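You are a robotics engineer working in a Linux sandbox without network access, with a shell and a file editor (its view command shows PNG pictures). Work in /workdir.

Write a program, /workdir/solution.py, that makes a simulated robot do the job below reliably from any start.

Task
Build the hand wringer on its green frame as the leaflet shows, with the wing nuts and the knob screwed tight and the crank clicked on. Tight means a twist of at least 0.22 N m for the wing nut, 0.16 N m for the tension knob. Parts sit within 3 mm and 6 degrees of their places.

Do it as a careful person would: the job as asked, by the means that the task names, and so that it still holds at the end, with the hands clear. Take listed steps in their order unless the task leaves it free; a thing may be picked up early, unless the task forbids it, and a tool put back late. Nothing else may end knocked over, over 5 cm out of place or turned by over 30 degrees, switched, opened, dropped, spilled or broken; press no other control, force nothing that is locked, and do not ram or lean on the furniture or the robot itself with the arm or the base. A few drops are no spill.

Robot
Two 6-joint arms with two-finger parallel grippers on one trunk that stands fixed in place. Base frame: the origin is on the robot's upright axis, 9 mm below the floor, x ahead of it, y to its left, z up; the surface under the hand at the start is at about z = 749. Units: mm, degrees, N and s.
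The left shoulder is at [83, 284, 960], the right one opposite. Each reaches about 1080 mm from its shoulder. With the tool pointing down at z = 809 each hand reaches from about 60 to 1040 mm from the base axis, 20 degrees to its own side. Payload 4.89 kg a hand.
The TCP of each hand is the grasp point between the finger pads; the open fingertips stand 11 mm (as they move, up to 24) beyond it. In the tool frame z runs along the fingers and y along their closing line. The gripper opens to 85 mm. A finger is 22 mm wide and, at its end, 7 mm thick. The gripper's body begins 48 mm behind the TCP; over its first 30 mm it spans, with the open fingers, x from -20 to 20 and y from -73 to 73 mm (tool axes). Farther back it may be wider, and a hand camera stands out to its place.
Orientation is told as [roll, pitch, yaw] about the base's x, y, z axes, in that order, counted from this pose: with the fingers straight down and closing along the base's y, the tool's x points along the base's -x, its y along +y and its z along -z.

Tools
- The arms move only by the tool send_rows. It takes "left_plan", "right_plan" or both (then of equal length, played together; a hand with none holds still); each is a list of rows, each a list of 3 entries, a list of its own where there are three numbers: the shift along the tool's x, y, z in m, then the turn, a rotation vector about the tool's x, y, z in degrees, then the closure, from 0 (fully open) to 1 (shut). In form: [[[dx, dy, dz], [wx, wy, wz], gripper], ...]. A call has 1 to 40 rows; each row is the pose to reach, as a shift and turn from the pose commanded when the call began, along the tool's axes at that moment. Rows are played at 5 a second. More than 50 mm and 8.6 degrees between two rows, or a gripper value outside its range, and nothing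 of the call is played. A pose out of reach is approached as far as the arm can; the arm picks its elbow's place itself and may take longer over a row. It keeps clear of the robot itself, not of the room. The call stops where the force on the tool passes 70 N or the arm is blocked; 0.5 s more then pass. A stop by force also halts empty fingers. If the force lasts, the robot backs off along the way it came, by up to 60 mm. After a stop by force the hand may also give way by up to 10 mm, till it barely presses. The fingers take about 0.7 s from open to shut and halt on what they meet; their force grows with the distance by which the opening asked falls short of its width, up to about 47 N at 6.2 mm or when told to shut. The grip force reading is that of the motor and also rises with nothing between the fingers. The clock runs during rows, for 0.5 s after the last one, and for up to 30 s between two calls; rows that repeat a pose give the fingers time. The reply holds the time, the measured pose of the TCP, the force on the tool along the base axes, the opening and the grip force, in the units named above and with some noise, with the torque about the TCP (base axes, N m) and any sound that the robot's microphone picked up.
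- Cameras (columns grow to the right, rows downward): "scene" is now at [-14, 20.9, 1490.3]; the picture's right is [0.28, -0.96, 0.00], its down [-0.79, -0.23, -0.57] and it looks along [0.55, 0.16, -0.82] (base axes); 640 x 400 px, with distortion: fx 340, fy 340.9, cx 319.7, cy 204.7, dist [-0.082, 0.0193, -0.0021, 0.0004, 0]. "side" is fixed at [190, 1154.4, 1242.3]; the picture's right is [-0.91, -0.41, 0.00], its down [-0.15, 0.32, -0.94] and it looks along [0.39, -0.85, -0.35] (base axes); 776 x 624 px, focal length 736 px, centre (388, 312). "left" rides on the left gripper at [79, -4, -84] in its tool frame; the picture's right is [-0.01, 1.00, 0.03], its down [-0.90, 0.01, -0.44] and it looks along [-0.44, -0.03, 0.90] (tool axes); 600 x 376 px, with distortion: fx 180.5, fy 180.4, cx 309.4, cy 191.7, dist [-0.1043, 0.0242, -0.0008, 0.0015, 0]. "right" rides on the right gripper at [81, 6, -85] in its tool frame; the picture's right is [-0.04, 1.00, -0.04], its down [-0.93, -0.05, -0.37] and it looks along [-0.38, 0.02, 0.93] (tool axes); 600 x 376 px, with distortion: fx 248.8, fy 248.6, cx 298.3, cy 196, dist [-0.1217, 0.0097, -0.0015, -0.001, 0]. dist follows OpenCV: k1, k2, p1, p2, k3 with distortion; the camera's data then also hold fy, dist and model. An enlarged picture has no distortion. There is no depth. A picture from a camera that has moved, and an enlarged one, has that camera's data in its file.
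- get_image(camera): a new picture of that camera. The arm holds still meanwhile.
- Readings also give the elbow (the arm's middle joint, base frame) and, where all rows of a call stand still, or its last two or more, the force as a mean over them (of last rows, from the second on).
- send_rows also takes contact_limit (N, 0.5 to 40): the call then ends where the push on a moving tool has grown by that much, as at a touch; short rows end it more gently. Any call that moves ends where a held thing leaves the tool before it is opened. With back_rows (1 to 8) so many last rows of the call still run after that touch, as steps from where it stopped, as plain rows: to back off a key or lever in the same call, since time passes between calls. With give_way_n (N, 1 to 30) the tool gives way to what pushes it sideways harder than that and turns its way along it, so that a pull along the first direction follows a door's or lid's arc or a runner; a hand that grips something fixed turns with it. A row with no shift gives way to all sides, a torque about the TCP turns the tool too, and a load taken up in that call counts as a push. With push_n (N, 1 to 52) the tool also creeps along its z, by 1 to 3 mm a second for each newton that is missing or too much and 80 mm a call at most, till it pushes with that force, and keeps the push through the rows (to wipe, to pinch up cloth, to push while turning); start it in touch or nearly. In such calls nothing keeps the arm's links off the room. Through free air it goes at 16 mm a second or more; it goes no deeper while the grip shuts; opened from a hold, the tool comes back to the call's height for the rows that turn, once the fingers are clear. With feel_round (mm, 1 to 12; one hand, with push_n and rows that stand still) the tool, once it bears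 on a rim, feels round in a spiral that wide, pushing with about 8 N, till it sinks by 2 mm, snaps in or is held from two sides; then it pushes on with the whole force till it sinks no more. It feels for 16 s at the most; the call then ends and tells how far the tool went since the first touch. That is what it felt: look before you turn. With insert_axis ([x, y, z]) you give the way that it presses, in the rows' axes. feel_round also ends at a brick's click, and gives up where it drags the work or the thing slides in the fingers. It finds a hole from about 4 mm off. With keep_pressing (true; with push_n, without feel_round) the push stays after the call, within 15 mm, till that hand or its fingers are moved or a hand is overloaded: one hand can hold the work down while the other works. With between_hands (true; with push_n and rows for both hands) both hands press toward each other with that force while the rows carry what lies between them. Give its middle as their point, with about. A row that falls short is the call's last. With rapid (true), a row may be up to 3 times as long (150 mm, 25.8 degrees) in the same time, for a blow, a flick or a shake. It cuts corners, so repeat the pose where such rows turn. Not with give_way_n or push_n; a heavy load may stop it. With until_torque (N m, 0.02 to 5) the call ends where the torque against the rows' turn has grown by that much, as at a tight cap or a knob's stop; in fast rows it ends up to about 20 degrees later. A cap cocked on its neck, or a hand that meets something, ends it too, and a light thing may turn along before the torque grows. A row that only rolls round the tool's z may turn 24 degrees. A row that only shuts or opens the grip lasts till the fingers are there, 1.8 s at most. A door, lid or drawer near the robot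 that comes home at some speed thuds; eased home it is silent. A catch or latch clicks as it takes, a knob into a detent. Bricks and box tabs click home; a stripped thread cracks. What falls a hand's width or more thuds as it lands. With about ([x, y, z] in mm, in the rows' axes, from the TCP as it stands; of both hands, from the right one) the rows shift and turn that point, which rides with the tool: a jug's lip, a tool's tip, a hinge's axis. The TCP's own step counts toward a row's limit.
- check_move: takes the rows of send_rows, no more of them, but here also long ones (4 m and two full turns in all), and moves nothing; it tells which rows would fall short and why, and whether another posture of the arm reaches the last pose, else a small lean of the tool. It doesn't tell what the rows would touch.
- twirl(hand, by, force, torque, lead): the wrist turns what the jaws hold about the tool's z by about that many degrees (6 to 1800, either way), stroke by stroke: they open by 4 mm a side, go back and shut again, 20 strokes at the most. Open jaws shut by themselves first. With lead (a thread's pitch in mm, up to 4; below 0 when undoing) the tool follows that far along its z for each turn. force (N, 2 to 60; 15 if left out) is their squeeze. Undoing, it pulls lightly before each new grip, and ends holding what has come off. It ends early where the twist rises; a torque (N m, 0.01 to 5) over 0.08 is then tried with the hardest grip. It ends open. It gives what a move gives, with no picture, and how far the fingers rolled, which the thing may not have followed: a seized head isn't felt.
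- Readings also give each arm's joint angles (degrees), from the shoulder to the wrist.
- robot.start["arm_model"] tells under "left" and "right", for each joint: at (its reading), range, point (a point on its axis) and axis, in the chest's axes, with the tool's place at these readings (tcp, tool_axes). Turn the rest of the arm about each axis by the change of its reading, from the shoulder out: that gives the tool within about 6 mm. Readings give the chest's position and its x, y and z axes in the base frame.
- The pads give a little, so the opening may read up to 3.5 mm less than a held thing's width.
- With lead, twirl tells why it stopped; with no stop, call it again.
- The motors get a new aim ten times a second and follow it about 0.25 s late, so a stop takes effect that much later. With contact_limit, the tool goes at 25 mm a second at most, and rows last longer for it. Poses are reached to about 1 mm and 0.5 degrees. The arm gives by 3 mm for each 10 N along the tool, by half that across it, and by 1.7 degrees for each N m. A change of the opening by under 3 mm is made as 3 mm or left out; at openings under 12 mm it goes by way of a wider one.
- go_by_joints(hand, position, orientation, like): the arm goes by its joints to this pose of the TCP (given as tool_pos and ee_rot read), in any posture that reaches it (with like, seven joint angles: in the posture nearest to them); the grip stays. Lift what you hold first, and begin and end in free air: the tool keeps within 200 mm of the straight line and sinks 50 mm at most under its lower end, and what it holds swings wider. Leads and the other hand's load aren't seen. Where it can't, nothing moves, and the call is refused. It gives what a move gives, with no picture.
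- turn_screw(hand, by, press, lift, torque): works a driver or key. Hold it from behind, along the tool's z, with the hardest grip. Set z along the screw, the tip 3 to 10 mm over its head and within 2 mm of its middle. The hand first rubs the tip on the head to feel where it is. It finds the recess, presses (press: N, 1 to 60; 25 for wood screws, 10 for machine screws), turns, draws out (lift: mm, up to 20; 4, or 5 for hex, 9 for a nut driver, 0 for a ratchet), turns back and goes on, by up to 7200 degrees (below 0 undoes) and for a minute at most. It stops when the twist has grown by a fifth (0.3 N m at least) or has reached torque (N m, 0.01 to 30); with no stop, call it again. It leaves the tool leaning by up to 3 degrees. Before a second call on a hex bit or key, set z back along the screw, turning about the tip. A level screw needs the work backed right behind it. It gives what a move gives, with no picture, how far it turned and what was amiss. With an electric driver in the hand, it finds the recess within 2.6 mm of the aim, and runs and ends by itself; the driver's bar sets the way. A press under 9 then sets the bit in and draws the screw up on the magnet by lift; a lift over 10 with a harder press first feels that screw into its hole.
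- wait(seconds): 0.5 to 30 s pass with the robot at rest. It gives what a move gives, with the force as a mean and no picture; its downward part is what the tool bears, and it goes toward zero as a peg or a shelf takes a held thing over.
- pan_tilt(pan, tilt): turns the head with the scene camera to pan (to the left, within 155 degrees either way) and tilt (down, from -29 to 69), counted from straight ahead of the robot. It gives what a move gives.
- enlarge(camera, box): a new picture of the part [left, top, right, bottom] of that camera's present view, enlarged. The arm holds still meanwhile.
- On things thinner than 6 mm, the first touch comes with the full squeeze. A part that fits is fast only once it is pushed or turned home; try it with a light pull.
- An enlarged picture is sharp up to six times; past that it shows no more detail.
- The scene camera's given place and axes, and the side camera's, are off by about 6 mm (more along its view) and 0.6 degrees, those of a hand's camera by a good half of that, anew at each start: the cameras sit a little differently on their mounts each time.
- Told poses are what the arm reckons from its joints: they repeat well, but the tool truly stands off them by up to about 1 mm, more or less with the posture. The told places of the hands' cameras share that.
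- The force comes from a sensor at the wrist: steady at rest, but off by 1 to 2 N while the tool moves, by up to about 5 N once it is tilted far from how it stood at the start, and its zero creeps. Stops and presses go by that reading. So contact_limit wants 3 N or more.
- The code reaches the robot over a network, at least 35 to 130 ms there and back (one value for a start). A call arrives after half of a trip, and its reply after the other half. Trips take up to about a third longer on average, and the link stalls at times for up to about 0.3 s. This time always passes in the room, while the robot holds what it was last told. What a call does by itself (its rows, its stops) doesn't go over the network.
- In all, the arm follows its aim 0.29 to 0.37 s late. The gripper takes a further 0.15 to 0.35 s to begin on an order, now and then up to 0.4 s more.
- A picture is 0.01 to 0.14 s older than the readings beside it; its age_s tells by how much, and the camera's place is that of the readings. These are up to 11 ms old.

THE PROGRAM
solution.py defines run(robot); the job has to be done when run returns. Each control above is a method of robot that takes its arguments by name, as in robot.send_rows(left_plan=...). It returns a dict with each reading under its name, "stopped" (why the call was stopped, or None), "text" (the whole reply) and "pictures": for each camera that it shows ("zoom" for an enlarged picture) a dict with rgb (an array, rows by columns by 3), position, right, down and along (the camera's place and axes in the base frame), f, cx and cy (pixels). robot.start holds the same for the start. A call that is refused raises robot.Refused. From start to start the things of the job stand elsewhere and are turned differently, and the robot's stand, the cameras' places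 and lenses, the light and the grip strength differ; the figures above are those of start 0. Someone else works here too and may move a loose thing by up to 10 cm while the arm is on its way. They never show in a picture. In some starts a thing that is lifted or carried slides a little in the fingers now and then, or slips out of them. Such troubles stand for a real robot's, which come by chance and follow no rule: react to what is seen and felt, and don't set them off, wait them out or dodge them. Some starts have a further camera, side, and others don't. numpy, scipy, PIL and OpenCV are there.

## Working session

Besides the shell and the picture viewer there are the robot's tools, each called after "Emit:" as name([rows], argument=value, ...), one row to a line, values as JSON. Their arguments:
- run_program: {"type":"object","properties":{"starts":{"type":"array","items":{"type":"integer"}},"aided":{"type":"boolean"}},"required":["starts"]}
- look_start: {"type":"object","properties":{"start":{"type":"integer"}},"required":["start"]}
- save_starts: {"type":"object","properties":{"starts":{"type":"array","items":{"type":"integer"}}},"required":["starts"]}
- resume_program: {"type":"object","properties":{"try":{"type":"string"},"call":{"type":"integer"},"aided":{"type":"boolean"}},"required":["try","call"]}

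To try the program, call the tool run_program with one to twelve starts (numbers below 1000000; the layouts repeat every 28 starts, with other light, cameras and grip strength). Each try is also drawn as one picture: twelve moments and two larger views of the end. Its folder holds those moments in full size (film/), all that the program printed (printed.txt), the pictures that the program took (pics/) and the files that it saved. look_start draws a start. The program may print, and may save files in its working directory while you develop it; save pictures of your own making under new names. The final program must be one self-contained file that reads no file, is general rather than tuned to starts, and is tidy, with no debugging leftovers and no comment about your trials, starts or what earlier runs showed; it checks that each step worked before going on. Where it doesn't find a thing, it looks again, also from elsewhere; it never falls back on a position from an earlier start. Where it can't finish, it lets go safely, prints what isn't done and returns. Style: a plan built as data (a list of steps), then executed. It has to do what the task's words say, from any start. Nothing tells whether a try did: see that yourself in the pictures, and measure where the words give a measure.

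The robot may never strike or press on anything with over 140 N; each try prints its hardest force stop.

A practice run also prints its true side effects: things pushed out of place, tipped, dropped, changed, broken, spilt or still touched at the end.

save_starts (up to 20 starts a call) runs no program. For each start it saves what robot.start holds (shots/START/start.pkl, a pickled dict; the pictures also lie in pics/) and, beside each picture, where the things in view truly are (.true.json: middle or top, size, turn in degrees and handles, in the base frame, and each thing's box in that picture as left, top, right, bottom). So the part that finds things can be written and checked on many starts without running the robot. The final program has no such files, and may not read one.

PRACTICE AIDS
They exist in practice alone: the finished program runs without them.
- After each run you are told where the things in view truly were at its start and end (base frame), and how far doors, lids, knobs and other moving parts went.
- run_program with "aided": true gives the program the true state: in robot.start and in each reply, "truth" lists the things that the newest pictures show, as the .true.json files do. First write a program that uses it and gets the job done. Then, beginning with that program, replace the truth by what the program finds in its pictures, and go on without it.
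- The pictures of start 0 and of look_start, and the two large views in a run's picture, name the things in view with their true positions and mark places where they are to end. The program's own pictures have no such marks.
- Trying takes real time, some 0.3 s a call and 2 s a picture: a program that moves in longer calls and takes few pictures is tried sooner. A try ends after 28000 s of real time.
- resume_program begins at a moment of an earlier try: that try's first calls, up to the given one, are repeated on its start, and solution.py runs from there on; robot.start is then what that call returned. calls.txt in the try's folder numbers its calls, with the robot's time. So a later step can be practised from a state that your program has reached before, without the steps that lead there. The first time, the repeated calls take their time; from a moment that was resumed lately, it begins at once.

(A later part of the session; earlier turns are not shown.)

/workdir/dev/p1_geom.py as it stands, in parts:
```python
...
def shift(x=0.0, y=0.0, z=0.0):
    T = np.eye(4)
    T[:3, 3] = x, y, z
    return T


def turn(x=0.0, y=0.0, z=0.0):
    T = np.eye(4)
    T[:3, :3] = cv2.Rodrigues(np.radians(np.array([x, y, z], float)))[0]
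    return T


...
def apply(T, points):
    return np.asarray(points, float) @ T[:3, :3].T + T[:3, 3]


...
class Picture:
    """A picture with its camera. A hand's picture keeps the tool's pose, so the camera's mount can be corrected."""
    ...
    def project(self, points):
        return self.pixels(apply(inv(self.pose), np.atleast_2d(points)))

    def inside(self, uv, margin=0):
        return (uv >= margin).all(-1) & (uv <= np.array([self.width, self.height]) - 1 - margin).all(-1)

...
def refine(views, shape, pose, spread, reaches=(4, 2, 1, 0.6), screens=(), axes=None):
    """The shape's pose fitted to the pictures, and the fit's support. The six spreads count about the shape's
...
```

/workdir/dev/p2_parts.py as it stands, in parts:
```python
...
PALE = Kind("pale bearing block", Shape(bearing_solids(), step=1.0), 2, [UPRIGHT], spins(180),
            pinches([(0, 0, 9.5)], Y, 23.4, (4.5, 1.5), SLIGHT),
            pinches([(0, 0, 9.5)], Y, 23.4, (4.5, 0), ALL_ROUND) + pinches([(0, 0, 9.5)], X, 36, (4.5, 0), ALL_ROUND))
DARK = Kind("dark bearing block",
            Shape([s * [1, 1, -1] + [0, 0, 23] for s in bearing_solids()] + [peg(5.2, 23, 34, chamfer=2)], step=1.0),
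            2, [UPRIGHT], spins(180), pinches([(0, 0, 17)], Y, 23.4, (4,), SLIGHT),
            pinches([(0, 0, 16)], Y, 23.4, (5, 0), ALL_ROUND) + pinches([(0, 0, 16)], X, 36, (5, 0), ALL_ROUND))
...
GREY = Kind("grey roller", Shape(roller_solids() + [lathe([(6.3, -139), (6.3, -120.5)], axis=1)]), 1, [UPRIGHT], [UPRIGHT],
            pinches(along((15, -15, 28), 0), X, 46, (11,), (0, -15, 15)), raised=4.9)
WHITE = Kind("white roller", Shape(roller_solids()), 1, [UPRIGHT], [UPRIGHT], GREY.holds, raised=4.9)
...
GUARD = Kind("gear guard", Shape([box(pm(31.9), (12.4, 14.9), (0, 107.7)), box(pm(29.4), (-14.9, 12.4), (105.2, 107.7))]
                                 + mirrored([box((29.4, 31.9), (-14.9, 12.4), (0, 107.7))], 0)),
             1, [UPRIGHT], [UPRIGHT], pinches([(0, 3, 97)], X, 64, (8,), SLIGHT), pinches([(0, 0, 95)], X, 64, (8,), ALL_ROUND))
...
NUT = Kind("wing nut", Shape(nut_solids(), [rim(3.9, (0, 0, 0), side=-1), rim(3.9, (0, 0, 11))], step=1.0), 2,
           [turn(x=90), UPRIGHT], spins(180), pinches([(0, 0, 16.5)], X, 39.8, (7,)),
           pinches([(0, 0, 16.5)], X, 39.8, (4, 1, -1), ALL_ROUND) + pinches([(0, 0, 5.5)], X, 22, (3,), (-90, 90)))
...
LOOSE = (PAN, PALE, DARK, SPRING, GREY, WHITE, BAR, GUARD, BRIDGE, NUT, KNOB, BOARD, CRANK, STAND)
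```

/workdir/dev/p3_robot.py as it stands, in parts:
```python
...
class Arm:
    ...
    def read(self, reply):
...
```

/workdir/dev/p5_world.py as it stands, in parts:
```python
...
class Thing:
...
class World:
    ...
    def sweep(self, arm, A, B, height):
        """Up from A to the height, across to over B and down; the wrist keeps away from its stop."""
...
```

View /tmp/m.png

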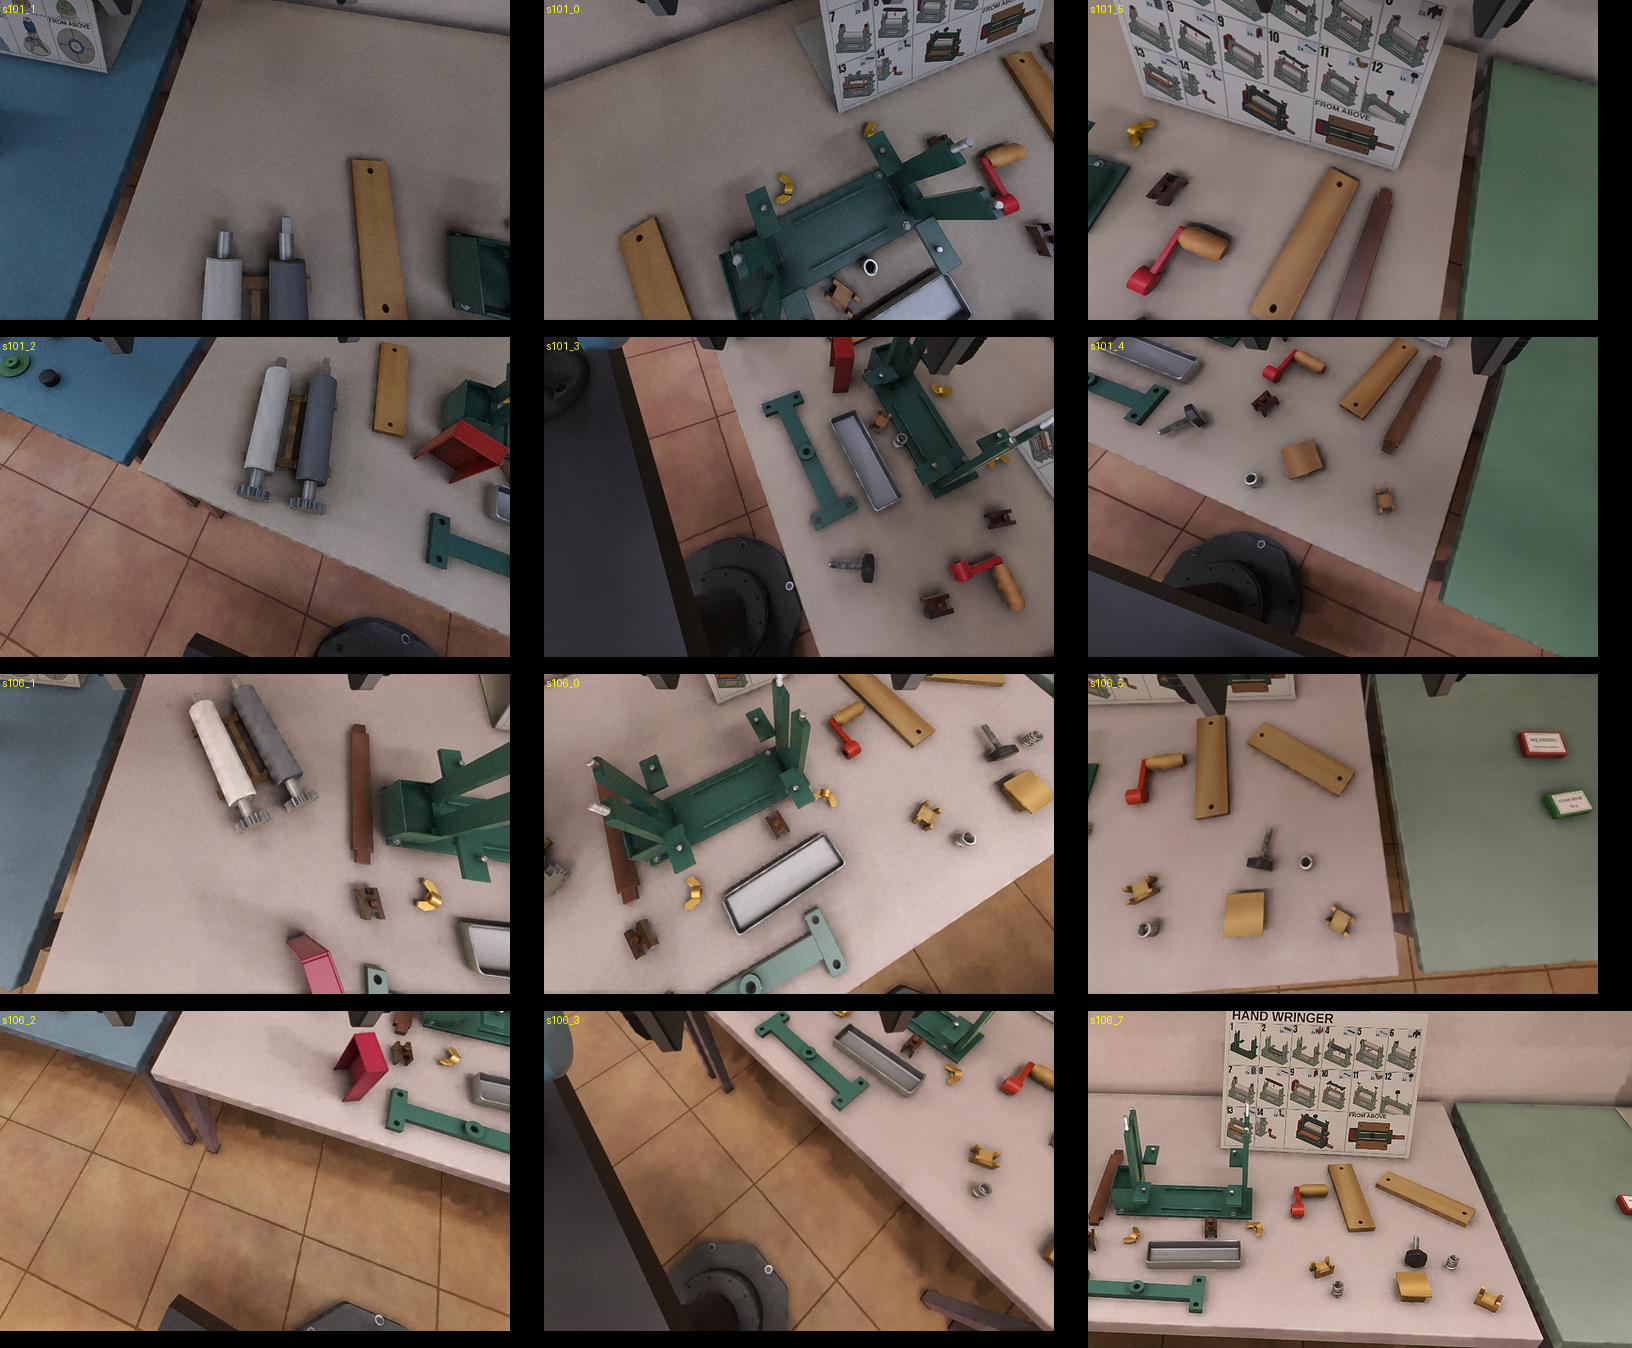

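```bash
cd /workdir/dev; cat > lib.py <<'EOF'
import glob,sys,json
_src=''.join(open('/workdir/dev/'+f).read() for f in open('/workdir/dev/PARTS').read().split()+['x_dev.py'])
open('/tmp/_all.py','w').write(_src)
exec(compile(_src,'/tmp/_all.py','exec'))
K={k.name:k for k in LOOSE}
def pic(d):
    p=Picture({k:d[k] for k in ('rgb','f','fy','cx','cy','dist')},d['pose'],d['tool']); p.cam=d.get('cam'); return p
def truth_things(T):
    table=np.median([t['foot_top_z'][0] for t in T if 'roller' not in t['name']]); out=[]
    for t in T:
        k=K[t['name']]; x,y,z=t['centre']
        yaw=t['yaw']+(0 if k in (GREY,WHITE,NUT,PALE,DARK) else 90)
        out.append(Thing(k,shift(x,y,table)@turn(z=yaw)@k.faces[0]))
    return table,out
EOF
cat > t_col.py <<'EOF'
exec(open('lib.py').read())
S={}
def sil(p,shape,T,n=None):
    m=np.zeros((p.height,p.width),np.uint8)
    for s in shape.solids[:n]: cv2.fillConvexPoly(m,cv2.convexHull((p.project(apply(T,s))*16).astype(np.int32)),1,8,4)
    return m
for run in sorted(glob.glob('../runs/017_*')):
    d=pickle.load(open(run+'/sweep.pkl','rb')); table,things=truth_things(d['truth'])
    C=np.array([t.centre for t in things]); hull=ConvexHull(C[:,:2]).equations
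    g=np.array([(x,y,table) for x in range(200,950,15) for y in range(-550,800,15)],float); g=g[(g[:,:2]@hull[:,:2].T+hull[:,2]).max(1)<0]
    for dd in d['pics'][:6]:
        p=pic(dd); uv=p.project(g); uv=uv[p.inside(uv)]
        if len(uv)<100: continue
        L=np.log(cv2.GaussianBlur(p.rgb,(0,0),.7).astype(np.float32)+8); T=np.median(L[uv[:,1].astype(int),uv[:,0].astype(int)],0); L=L-T
        F=np.dstack([L.mean(2),L[...,0]-L[...,1],L[...,1]-L[...,2]])
        S.setdefault('table',[]).append(F[uv[:,1].astype(int),uv[:,0].astype(int)])
        S.setdefault('tableabs',[]).append(np.array([[T.mean(),T[0]-T[1],T[1]-T[2]]]))
        for t in things:
            if not p.inside(p.project(t.corners),3).all(): continue
            best=max((refine([p],t.kind.shape,shift(*t.centre)@turn(z=a)@shift(*-t.centre)@t.pose,(5,5,.5,.05,.05,3),(6,4,3,2)) for a in ((0,180,90) if t.kind in(NUT,GUARD,GREY,PALE,DARK) else (0,))),key=lambda r:r[1])
            if best[1]<.6: continue
            m=cv2.erode(sil(p,t.kind.shape,best[0],1 if t.kind in(GREY,WHITE) else None),np.ones((3,3)))>0
            v=F[m]; S.setdefault(t.kind.name,[]).append(v[np.random.randint(len(v),size=200)])
pickle.dump(S,open('/tmp/col.pkl','wb'))
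for k,v in S.items():
    med=np.array([np.median(x,0) for x in v]); a=np.vstack(v)
    print(f'{k:20s}',len(v),'px5/50/95',*[np.percentile(a[:,i],[5,50,95]) for i in range(3)],'| med min/max',*[np.array([med[:,i].min(),med[:,i].max()]) for i in range(3)])
EOF
python3 t_col.py
```

```text
table                67 px5/50/95 [-1.02 -0.01  0.26] [-0.56 -0.02  0.23] [-0.12 -0.    0.22] | med min/max [-0.08  0.06] [-0.15  0.11] [-0.18  0.05]
tableabs             67 px5/50/95 [4.54 4.88 5.21] [-0.01  0.09  0.16] [0.02 0.1  0.19] | med min/max [4.42 5.37] [-0.1   0.27] [-0.04  0.23]
coil spring          34 px5/50/95 [-1.1  -0.37  0.26] [-0.11 -0.04  0.03] [-0.15 -0.07  0.05] | med min/max [-0.72 -0.02] [-0.12  0.1 ] [-0.13  0.03]
wing nut             36 px5/50/95 [-0.8  -0.29  0.22] [0.02 0.15 0.27] [0.27 0.55 1.12] | med min/max [-0.62  0.2 ] [0.02 0.23] [0.36 1.11]
feed board           25 px5/50/95 [-0.79 -0.22  0.01] [0.09 0.18 0.27] [0.12 0.28 0.39] | med min/max [-0.45  0.02] [0.08 0.24] [0.11 0.38]
grey roller          8 px5/50/95 [-0.52 -0.29  0.04] [-0.22 -0.06 -0.  ] [-0.21 -0.15 -0.1 ] | med min/max [-0.39  0.01] [-0.21 -0.  ] [-0.21 -0.11]
white roller         8 px5/50/95 [-0.02  0.33  0.62] [-0.17 -0.04  0.03] [-0.12 -0.09 -0.02] | med min/max [0.18 0.61] [-0.17  0.03] [-0.12 -0.02]
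drip pan             10 px5/50/95 [-0.87 -0.09  0.33] [-0.13 -0.07 -0.02] [-0.19 -0.13  0.01] | med min/max [-0.31  0.32] [-0.13 -0.03] [-0.19 -0.01]
pale bearing block   37 px5/50/95 [-1.1  -0.36  0.06] [0.03 0.18 0.31] [0.05 0.25 0.56] | med min/max [-0.93  0.04] [-0.13  0.36] [0.06 0.57]
dark bearing block   38 px5/50/95 [-1.54 -0.93 -0.32] [-0.    0.19  0.44] [-0.1   0.05  0.29] | med min/max [-1.42  0.13] [-0.    0.41] [-0.2   0.31]
top bridge           8 px5/50/95 [-0.86 -0.36 -0.04] [-0.64 -0.47 -0.23] [-0.12 -0.06  0.11] | med min/max [-0.47 -0.24] [-0.56 -0.33] [-0.12  0.1 ]
pressure bar         12 px5/50/95 [-1.15 -0.75 -0.41] [-0.03  0.31  0.5 ] [-0.07  0.13  0.23] | med min/max [-1.08 -0.5 ] [0.08 0.44] [-0.05  0.19]
gear guard           10 px5/50/95 [-1.32 -0.53 -0.32] [0.38 0.82 1.29] [-0.5  -0.01  0.36] | med min/max [-0.77 -0.4 ] [0.48 1.27] [-0.48  0.32]
```

```bash
cd /workdir; ls dev; cat dev/PARTS; wc -l dev/p*.py
```

```text
PARTS
base0.py
build.sh
dump.py
fake.py
frame_fit.pkl
lib.py
m_frame.py
m_grip.py
m_parts.py
m_sock.py
meas.py
mont.py
p1_geom.py
p2_parts.py
p3_robot.py
p5_world.py
p6_hand.py
p7_job.py
t_cal.py
t_col.py
t_ik.py
t_plan.py
tri.py
x_dev.py
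x_exp1.py
x_exp2.py
x_seed.py
x_servo.py
x_sweep.py
p1_geom.py p2_parts.py p3_robot.py p5_world.py p6_hand.py p7_job.py
  319 dev/p1_geom.py
  183 dev/p2_parts.py
  162 dev/p3_robot.py
  203 dev/p5_world.py
  155 dev/p6_hand.py
   74 dev/p7_job.py
 1096 total
```

```bash
cd /workdir; cat dev/p1_geom.py
```

```text
import functools
import itertools
import math
from dataclasses import dataclass, field

import cv2
import numpy as np
from scipy.spatial import ConvexHull, KDTree
from scipy.spatial.transform import Rotation


# ---------------------------------------------------------------- poses (4 x 4 matrices, mm and degrees)

def shift(x=0.0, y=0.0, z=0.0):
    T = np.eye(4)
    T[:3, 3] = x, y, z
    return T


def turn(x=0.0, y=0.0, z=0.0):
    T = np.eye(4)
    T[:3, :3] = cv2.Rodrigues(np.radians(np.array([x, y, z], float)))[0]
    return T


def motion(six):
    """The pose that is shifted by the first three numbers and turned by the last three."""
    T = turn(*six[3:])
    T[:3, 3] = six[:3]
    return T


def six_of(T):
    return np.r_[T[:3, 3], Rotation.from_matrix(T[:3, :3]).as_rotvec(degrees=True)]


def inv(T):
    U = np.eye(4)
    U[:3, :3] = T[:3, :3].T
    U[:3, 3] = -T[:3, :3].T @ T[:3, 3]
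    return U


def apply(T, points):
    return np.asarray(points, float) @ T[:3, :3].T + T[:3, 3]


def unit(v):
    v = np.asarray(v, float)
    return v / np.maximum(np.linalg.norm(v, axis=-1, keepdims=True), 1e-9)


def heading(v):
    return math.degrees(math.atan2(v[1], v[0]))


def wrap(angle, period=360.0):
    return (angle + period / 2) % period - period / 2


def apart(A, B):
    """Distance and angle between two poses."""
    d = six_of(inv(A) @ B)
    return np.linalg.norm(d[:3]), np.linalg.norm(d[3:])


# ---------------------------------------------------------------- shapes made of convex solids

def box(xs, ys, zs):
    return np.array([(x, y, z) for x in xs for y in ys for z in zs], float)


def pm(half):
    return -half, half


def lathe(profile, at=(0, 0, 0), axis=2, sides=24):
    """A solid of revolution from (radius, height) pairs."""
    a = np.arange(sides) * 2 * np.pi / sides
    points = np.vstack([np.c_[r * np.cos(a), r * np.sin(a), np.full(sides, h)] for r, h in profile])
    return np.roll(points, axis + 1, axis=1) + at


def mirrored(solids, *axes):
    for axis in axes:
        solids = list(solids) + [s * np.where(np.arange(3) == axis, -1, 1) for s in solids]
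    return solids


class Shape:
    """A union of convex solids, with the rims of its holes, and points strewn along its edges."""

    def __init__(self, solids, rims=(), step=2.0):
        self.solids = solids
        self.corners = np.vstack(list(solids) + [ring for ring, _ in rims])
        planes, edges, first = [], [], 0
        for k, solid in enumerate(solids):
            hull = ConvexHull(solid)
            planes.append(np.unique(hull.equations.round(5), axis=0))
            for i, (triangle, others) in enumerate(zip(hull.simplices, hull.neighbors)):
                for opposite, j in enumerate(others):
                    n1, n2 = hull.equations[i, :3], hull.equations[j, :3]
                    if i < j and n1 @ n2 < 0.9995:
                        edges.append((*(np.delete(triangle, opposite) + first), k, *n1, *n2))
            first += len(solid)
        for ring, normal in rims:
            edges += [(first + i, first + (i + 1) % len(ring), -1, *normal, *normal) for i in range(len(ring))]
            first += len(ring)
        self.planes = np.vstack(planes)
        self.starts = np.cumsum([0] + [len(p) for p in planes[:-1]])
        self._strew(np.array(edges), step)
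        self.low, self.high = self.corners.min(0), self.corners.max(0)
        self.centre = (self.low + self.high) / 2
        self.radius = np.linalg.norm(self.corners - self.centre, axis=1).max()
        skin = np.vstack([self.corners, self.points])
        self.skin = skin[np.unique(np.round(skin / 4), axis=0, return_index=True)[1]]

    def _strew(self, edges, step):
        ends = edges[:, :2].astype(int)
        length = np.linalg.norm(self.corners[ends[:, 1]] - self.corners[ends[:, 0]], axis=1)
        count = np.maximum(1, np.round(length / step)).astype(int)
        which = np.repeat(np.arange(len(edges)), count)
        part = np.concatenate([(np.arange(n) + 0.5) / n for n in count])
        a, b = self.corners[ends[which, 0]], self.corners[ends[which, 1]]
        points, n1, n2 = a + (b - a) * part[:, None], edges[which, 3:6], edges[which, 6:9]
        rim = edges[which, 2] < 0
        off1 = self.depth(points + 0.1 * unit(n1 - n2) + 0.02 * n1) > 0
        off2 = self.depth(points + 0.1 * unit(n2 - n1) + 0.02 * n2) > 0
        ahead = self.depth(points + 0.1 * unit(n1 + n2)) > 0
        keep = rim | ~(off1 | off2) | ((off1 != off2) & ahead)
        self.points, self.along = points[keep], unit(b - a)[keep]
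        self.n1, self.n2 = n1[keep], n2[keep]
        self.sharp = (rim | ((n1 * n2).sum(1) < 0.87))[keep]
        self.weight = (length / count / step)[which][keep]
        self.ends, self.part = ends[which][keep], part[keep]

    def depth(self, points):
        """How deep each point lies inside the shape (negative outside)."""
        height = points @ self.planes[:, :3].T + self.planes[:, 3]
        return -np.maximum.reduceat(height, self.starts, axis=1).min(1)

    def hides(self, eye, points, slack=0.5):
        """Whether the shape lies between the eye and each point."""
        ray = (points - eye).astype(np.float32)
        rate = ray @ self.planes[:, :3].T.astype(np.float32)
        rate[np.abs(rate) < 1e-6] = 1e-6
        at = -(self.planes[:, :3] @ eye + self.planes[:, 3] + 0.05).astype(np.float32) / rate
        enter = np.maximum.reduceat(np.where(rate < 0, at, 0), self.starts, axis=1)
        leave = np.minimum.reduceat(np.where(rate > 0, at, 1), self.starts, axis=1)
        return ((leave - enter) * np.linalg.norm(ray, axis=1)[:, None] > slack * 0.1).any(1)

    def edges_seen(self, eye, most=None):
        """Indices of the edge points that show from the eye, and which of them are on an outline."""
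        to_eye = eye - self.points
        f1, f2 = (self.n1 * to_eye).sum(1) > 0, (self.n2 * to_eye).sum(1) > 0
        index = np.flatnonzero((f1 != f2) | (self.sharp & f1))
        if most and len(index) > most:
            index = index[np.linspace(0, len(index) - 1, most).astype(int)]
        index = index[~self.hides(eye, self.points[index])]
        return index, (f1 != f2)[index]


def distance(shape, pose, other, other_pose, limit):
    """About how far two shapes are apart, up to the limit; negative where they overlap."""
    T = inv(other_pose) @ pose
    if np.linalg.norm(apply(T, shape.centre) - other.centre) < shape.radius + other.radius + limit:
        for a, b, U in ((shape, other, T), (other, shape, inv(T))):
            points = apply(U, a.skin)
            points = points[((points > b.low - limit) & (points < b.high + limit)).all(1)]
            if len(points):
                limit = min(limit, -b.depth(points).max())
    return limit


# ---------------------------------------------------------------- pictures

class Picture:
    """A picture with its camera. A hand's picture keeps the tool's pose, so the camera's mount can be corrected."""

    def __init__(self, data, pose=None, tool=None):
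        self.rgb = data["rgb"]
        self.height, self.width = self.rgb.shape[:2]
        self.f = np.array([data["f"], data.get("fy", data["f"])], float)
        self.centre = np.array([data["cx"], data["cy"]], float)
        self.dist = None if data.get("dist") is None else np.array(data["dist"], float)
        self.pose = camera_pose(data) if pose is None else pose
        self.tool = tool
        self.smooth = cv2.GaussianBlur(np.sqrt(self.rgb.astype(np.float32) + 6) * 16, (0, 0), 0.8)

    def pixels(self, points):
        """Pixels of points that are given in the camera's axes."""
        xy = points[:, :2] / np.maximum(points[:, 2:], 1.0)
        if self.dist is not None:
            k1, k2, p1, p2, _ = self.dist
            x, y = xy.T
            r2 = np.minimum(x * x + y * y, 0.9 / (3 * abs(k1)) if k2 < 0.45 * k1 * k1 else 9)
            xy = xy * (1 + k1 * r2 + k2 * r2 * r2)[:, None] + np.c_[2 * p1 * x * y + p2 * (r2 + 2 * x * x),
                                                                    2 * p2 * x * y + p1 * (r2 + 2 * y * y)]
        return xy * self.f + self.centre

    def project(self, points):
        return self.pixels(apply(inv(self.pose), np.atleast_2d(points)))

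    def inside(self, uv, margin=0):
        return (uv >= margin).all(-1) & (uv <= np.array([self.width, self.height]) - 1 - margin).all(-1)

    def rays(self, uv):
        xy = (np.atleast_2d(uv) - self.centre) / self.f
        if self.dist is not None:
            xy = cv2.undistortPointsIter(xy[:, None].astype(float), np.eye(3), self.dist, None, None,
                                         (cv2.TERM_CRITERIA_COUNT, 30, 0))[:, 0]
        return unit(np.c_[xy, np.ones(len(xy))] @ self.pose[:3, :3].T)

    def on_level(self, uv, z):
        """Where the rays of these pixels meet the level z."""
        rays = self.rays(uv)
        return self.pose[:3, 3] + rays * (z - self.pose[2, 3]) / np.minimum(rays[:, 2:], -0.05)

    def scale(self, point):
        """Pixels to the millimetre at a point."""
        return self.f[0] / max((point - self.pose[:3, 3]) @ self.pose[:3, 2], 30.0)


def camera_pose(data):
    T = shift(*data["position"])
    T[:3, :3] = Rotation.from_matrix(np.c_[data["right"], data["down"], data["along"]]).as_matrix()
    return T


def sample(image, uv):
    uv = uv.astype(np.float32)
    flat = uv.reshape(len(uv), -1, 2)
    values = cv2.remap(image, flat[..., 0], flat[..., 1], cv2.INTER_LINEAR, borderMode=cv2.BORDER_REPLICATE)
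    return values.reshape(uv.shape[:-1] + image.shape[2:])


# ---------------------------------------------------------------- fitting a shape to the edges in pictures

def shown_edges(picture, shape, in_camera, screens=(), most=700):
    """The edge points that show when the shape has this pose in the camera's axes: indices, pixels, normals,
    and which are on an outline. Screens are other shapes, with their poses in the base frame, that may hide it."""
    index, outline = shape.edges_seen(inv(in_camera)[:3, 3], most)
    points = apply(in_camera, shape.points[index])
    uv = picture.pixels(points)
    along = picture.pixels(points + 0.2 * shape.along[index] @ in_camera[:3, :3].T) - uv
    keep = picture.inside(uv, 3) & (points[:, 2] > 20)
    keep &= np.linalg.norm(along, axis=1) * points[:, 2] > 0.05 * picture.f[0]
    for screen, pose in screens:
        if keep.any():
            T = inv(pose) @ picture.pose
            keep[keep] = ~screen.hides(T[:3, 3], apply(T, points[keep]))
    return index[keep], uv[keep], unit(along[keep])[:, ::-1] * [1, -1], outline[keep]


def edge_offsets(picture, uv, normal, reach, choices=3):
    """The strongest edges across each point within reach pixels: their offsets and strengths."""
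    steps = np.arange(-math.ceil(reach) - 2, math.ceil(reach) + 3)
    line = uv[:, None] + normal[:, None] * steps[:, None]
    side = (normal[:, ::-1] * [1, -1])[:, None]
    profile = sum(sample(picture.smooth, line + k * side) for k in (-2, -1, 0, 1, 2)) / 5
    slope = np.linalg.norm(profile[:, 2:] - profile[:, :-2], axis=2) / 2
    before, here, after = slope[:, :-2], slope[:, 1:-1], slope[:, 2:]
    peak = np.where((here > before) & (here >= after), here, 0)
    offset = steps[2:-2] + 0.5 * (before - after) / np.minimum(before - 2 * here + after, -1e-6)
    best = np.argsort(-peak, axis=1)[:, :choices]
    return np.take_along_axis(offset, best, 1), np.take_along_axis(peak, best, 1)


def fit_edges(views, shape, place, spread, reaches, screens=()):
    """Finds the numbers x for which the shape, at place(x, picture) in each camera's axes, lies on the pictures'
    edges. spread tells how far each number may be from zero; reaches (mm) are the search widths, round by round.
    Returns x, its standard errors and the share of the outline that has an edge under it."""
    x, spread = np.zeros(len(spread)), np.asarray(spread, float)
    errors, support = spread.copy(), 0.0
    for reach in reaches:
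        matches = []
        for picture in views:
            T = place(x, picture)
            index, uv, normal, outline = shown_edges(picture, shape, T, screens)
            if len(index) >= 5:
                scale = picture.f[0] / np.median(apply(T, shape.points[index])[:, 2])
                width = max(reach * scale, 2.0)
                offset, strength = edge_offsets(picture, uv, normal, width)
                found = (uv * normal).sum(1)[:, None] + offset
                trust = np.clip((strength - 1.0) / np.where(outline, 9.0, 6.0)[:, None], 0, 1)
                matches.append((picture, index, normal, outline, found, trust, width))
        if not matches:
            return x, spread, 0.0
        for narrowing in (0.7, 0.5, 0.35, 0.3):
            lhs, rhs, held, shown = np.diag(1 / spread ** 2), -x / spread ** 2, 0.0, 1e-9
            for picture, index, normal, outline, found, trust, width in matches:
                def across(y):
                    return (picture.pixels(apply(place(y, picture), shape.points[index])) * normal).sum(1)
                now = across(x)
                slope = np.stack([(across(x + 0.01 * e) - now) / 0.01 for e in np.eye(len(x))], 1)
                miss = found - now[:, None]
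                vote = trust * np.exp(-0.5 * (miss / max(width * narrowing, 0.7)) ** 2)
                pick = vote.argmax(1)[:, None]
                miss, vote = np.take_along_axis(miss, pick, 1)[:, 0], np.take_along_axis(vote, pick, 1)[:, 0]
                weight = vote * shape.weight[index] * 0.5
                lhs += slope.T @ (slope * weight[:, None])
                rhs += slope.T @ (miss * weight)
                held += (shape.weight[index] * outline * np.minimum(1, 3 * vote) * (np.abs(miss) < max(1.5, width / 2))).sum()
                shown += (shape.weight[index] * outline).sum()
            x = x + np.linalg.solve(lhs, rhs)
        errors, support = np.sqrt(np.diag(np.linalg.inv(lhs))), held / shown
    return x, errors, support


def refine(views, shape, pose, spread, reaches=(4, 2, 1, 0.6), screens=(), axes=None):
    """The shape's pose fitted to the pictures, and the fit's support. The six spreads count about the shape's
    middle, along the given axes (those of the base if none are given)."""
    pivot = shift(*apply(pose, shape.centre))
    if axes is not None:
        pivot[:3, :3] = axes[:3, :3]
    rest = inv(pivot) @ pose
    x, _, support = fit_edges(views, shape, lambda x, p: inv(p.pose) @ pivot @ motion(x) @ rest,
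                              spread, reaches, screens)
    return pivot @ motion(x) @ rest, support
```

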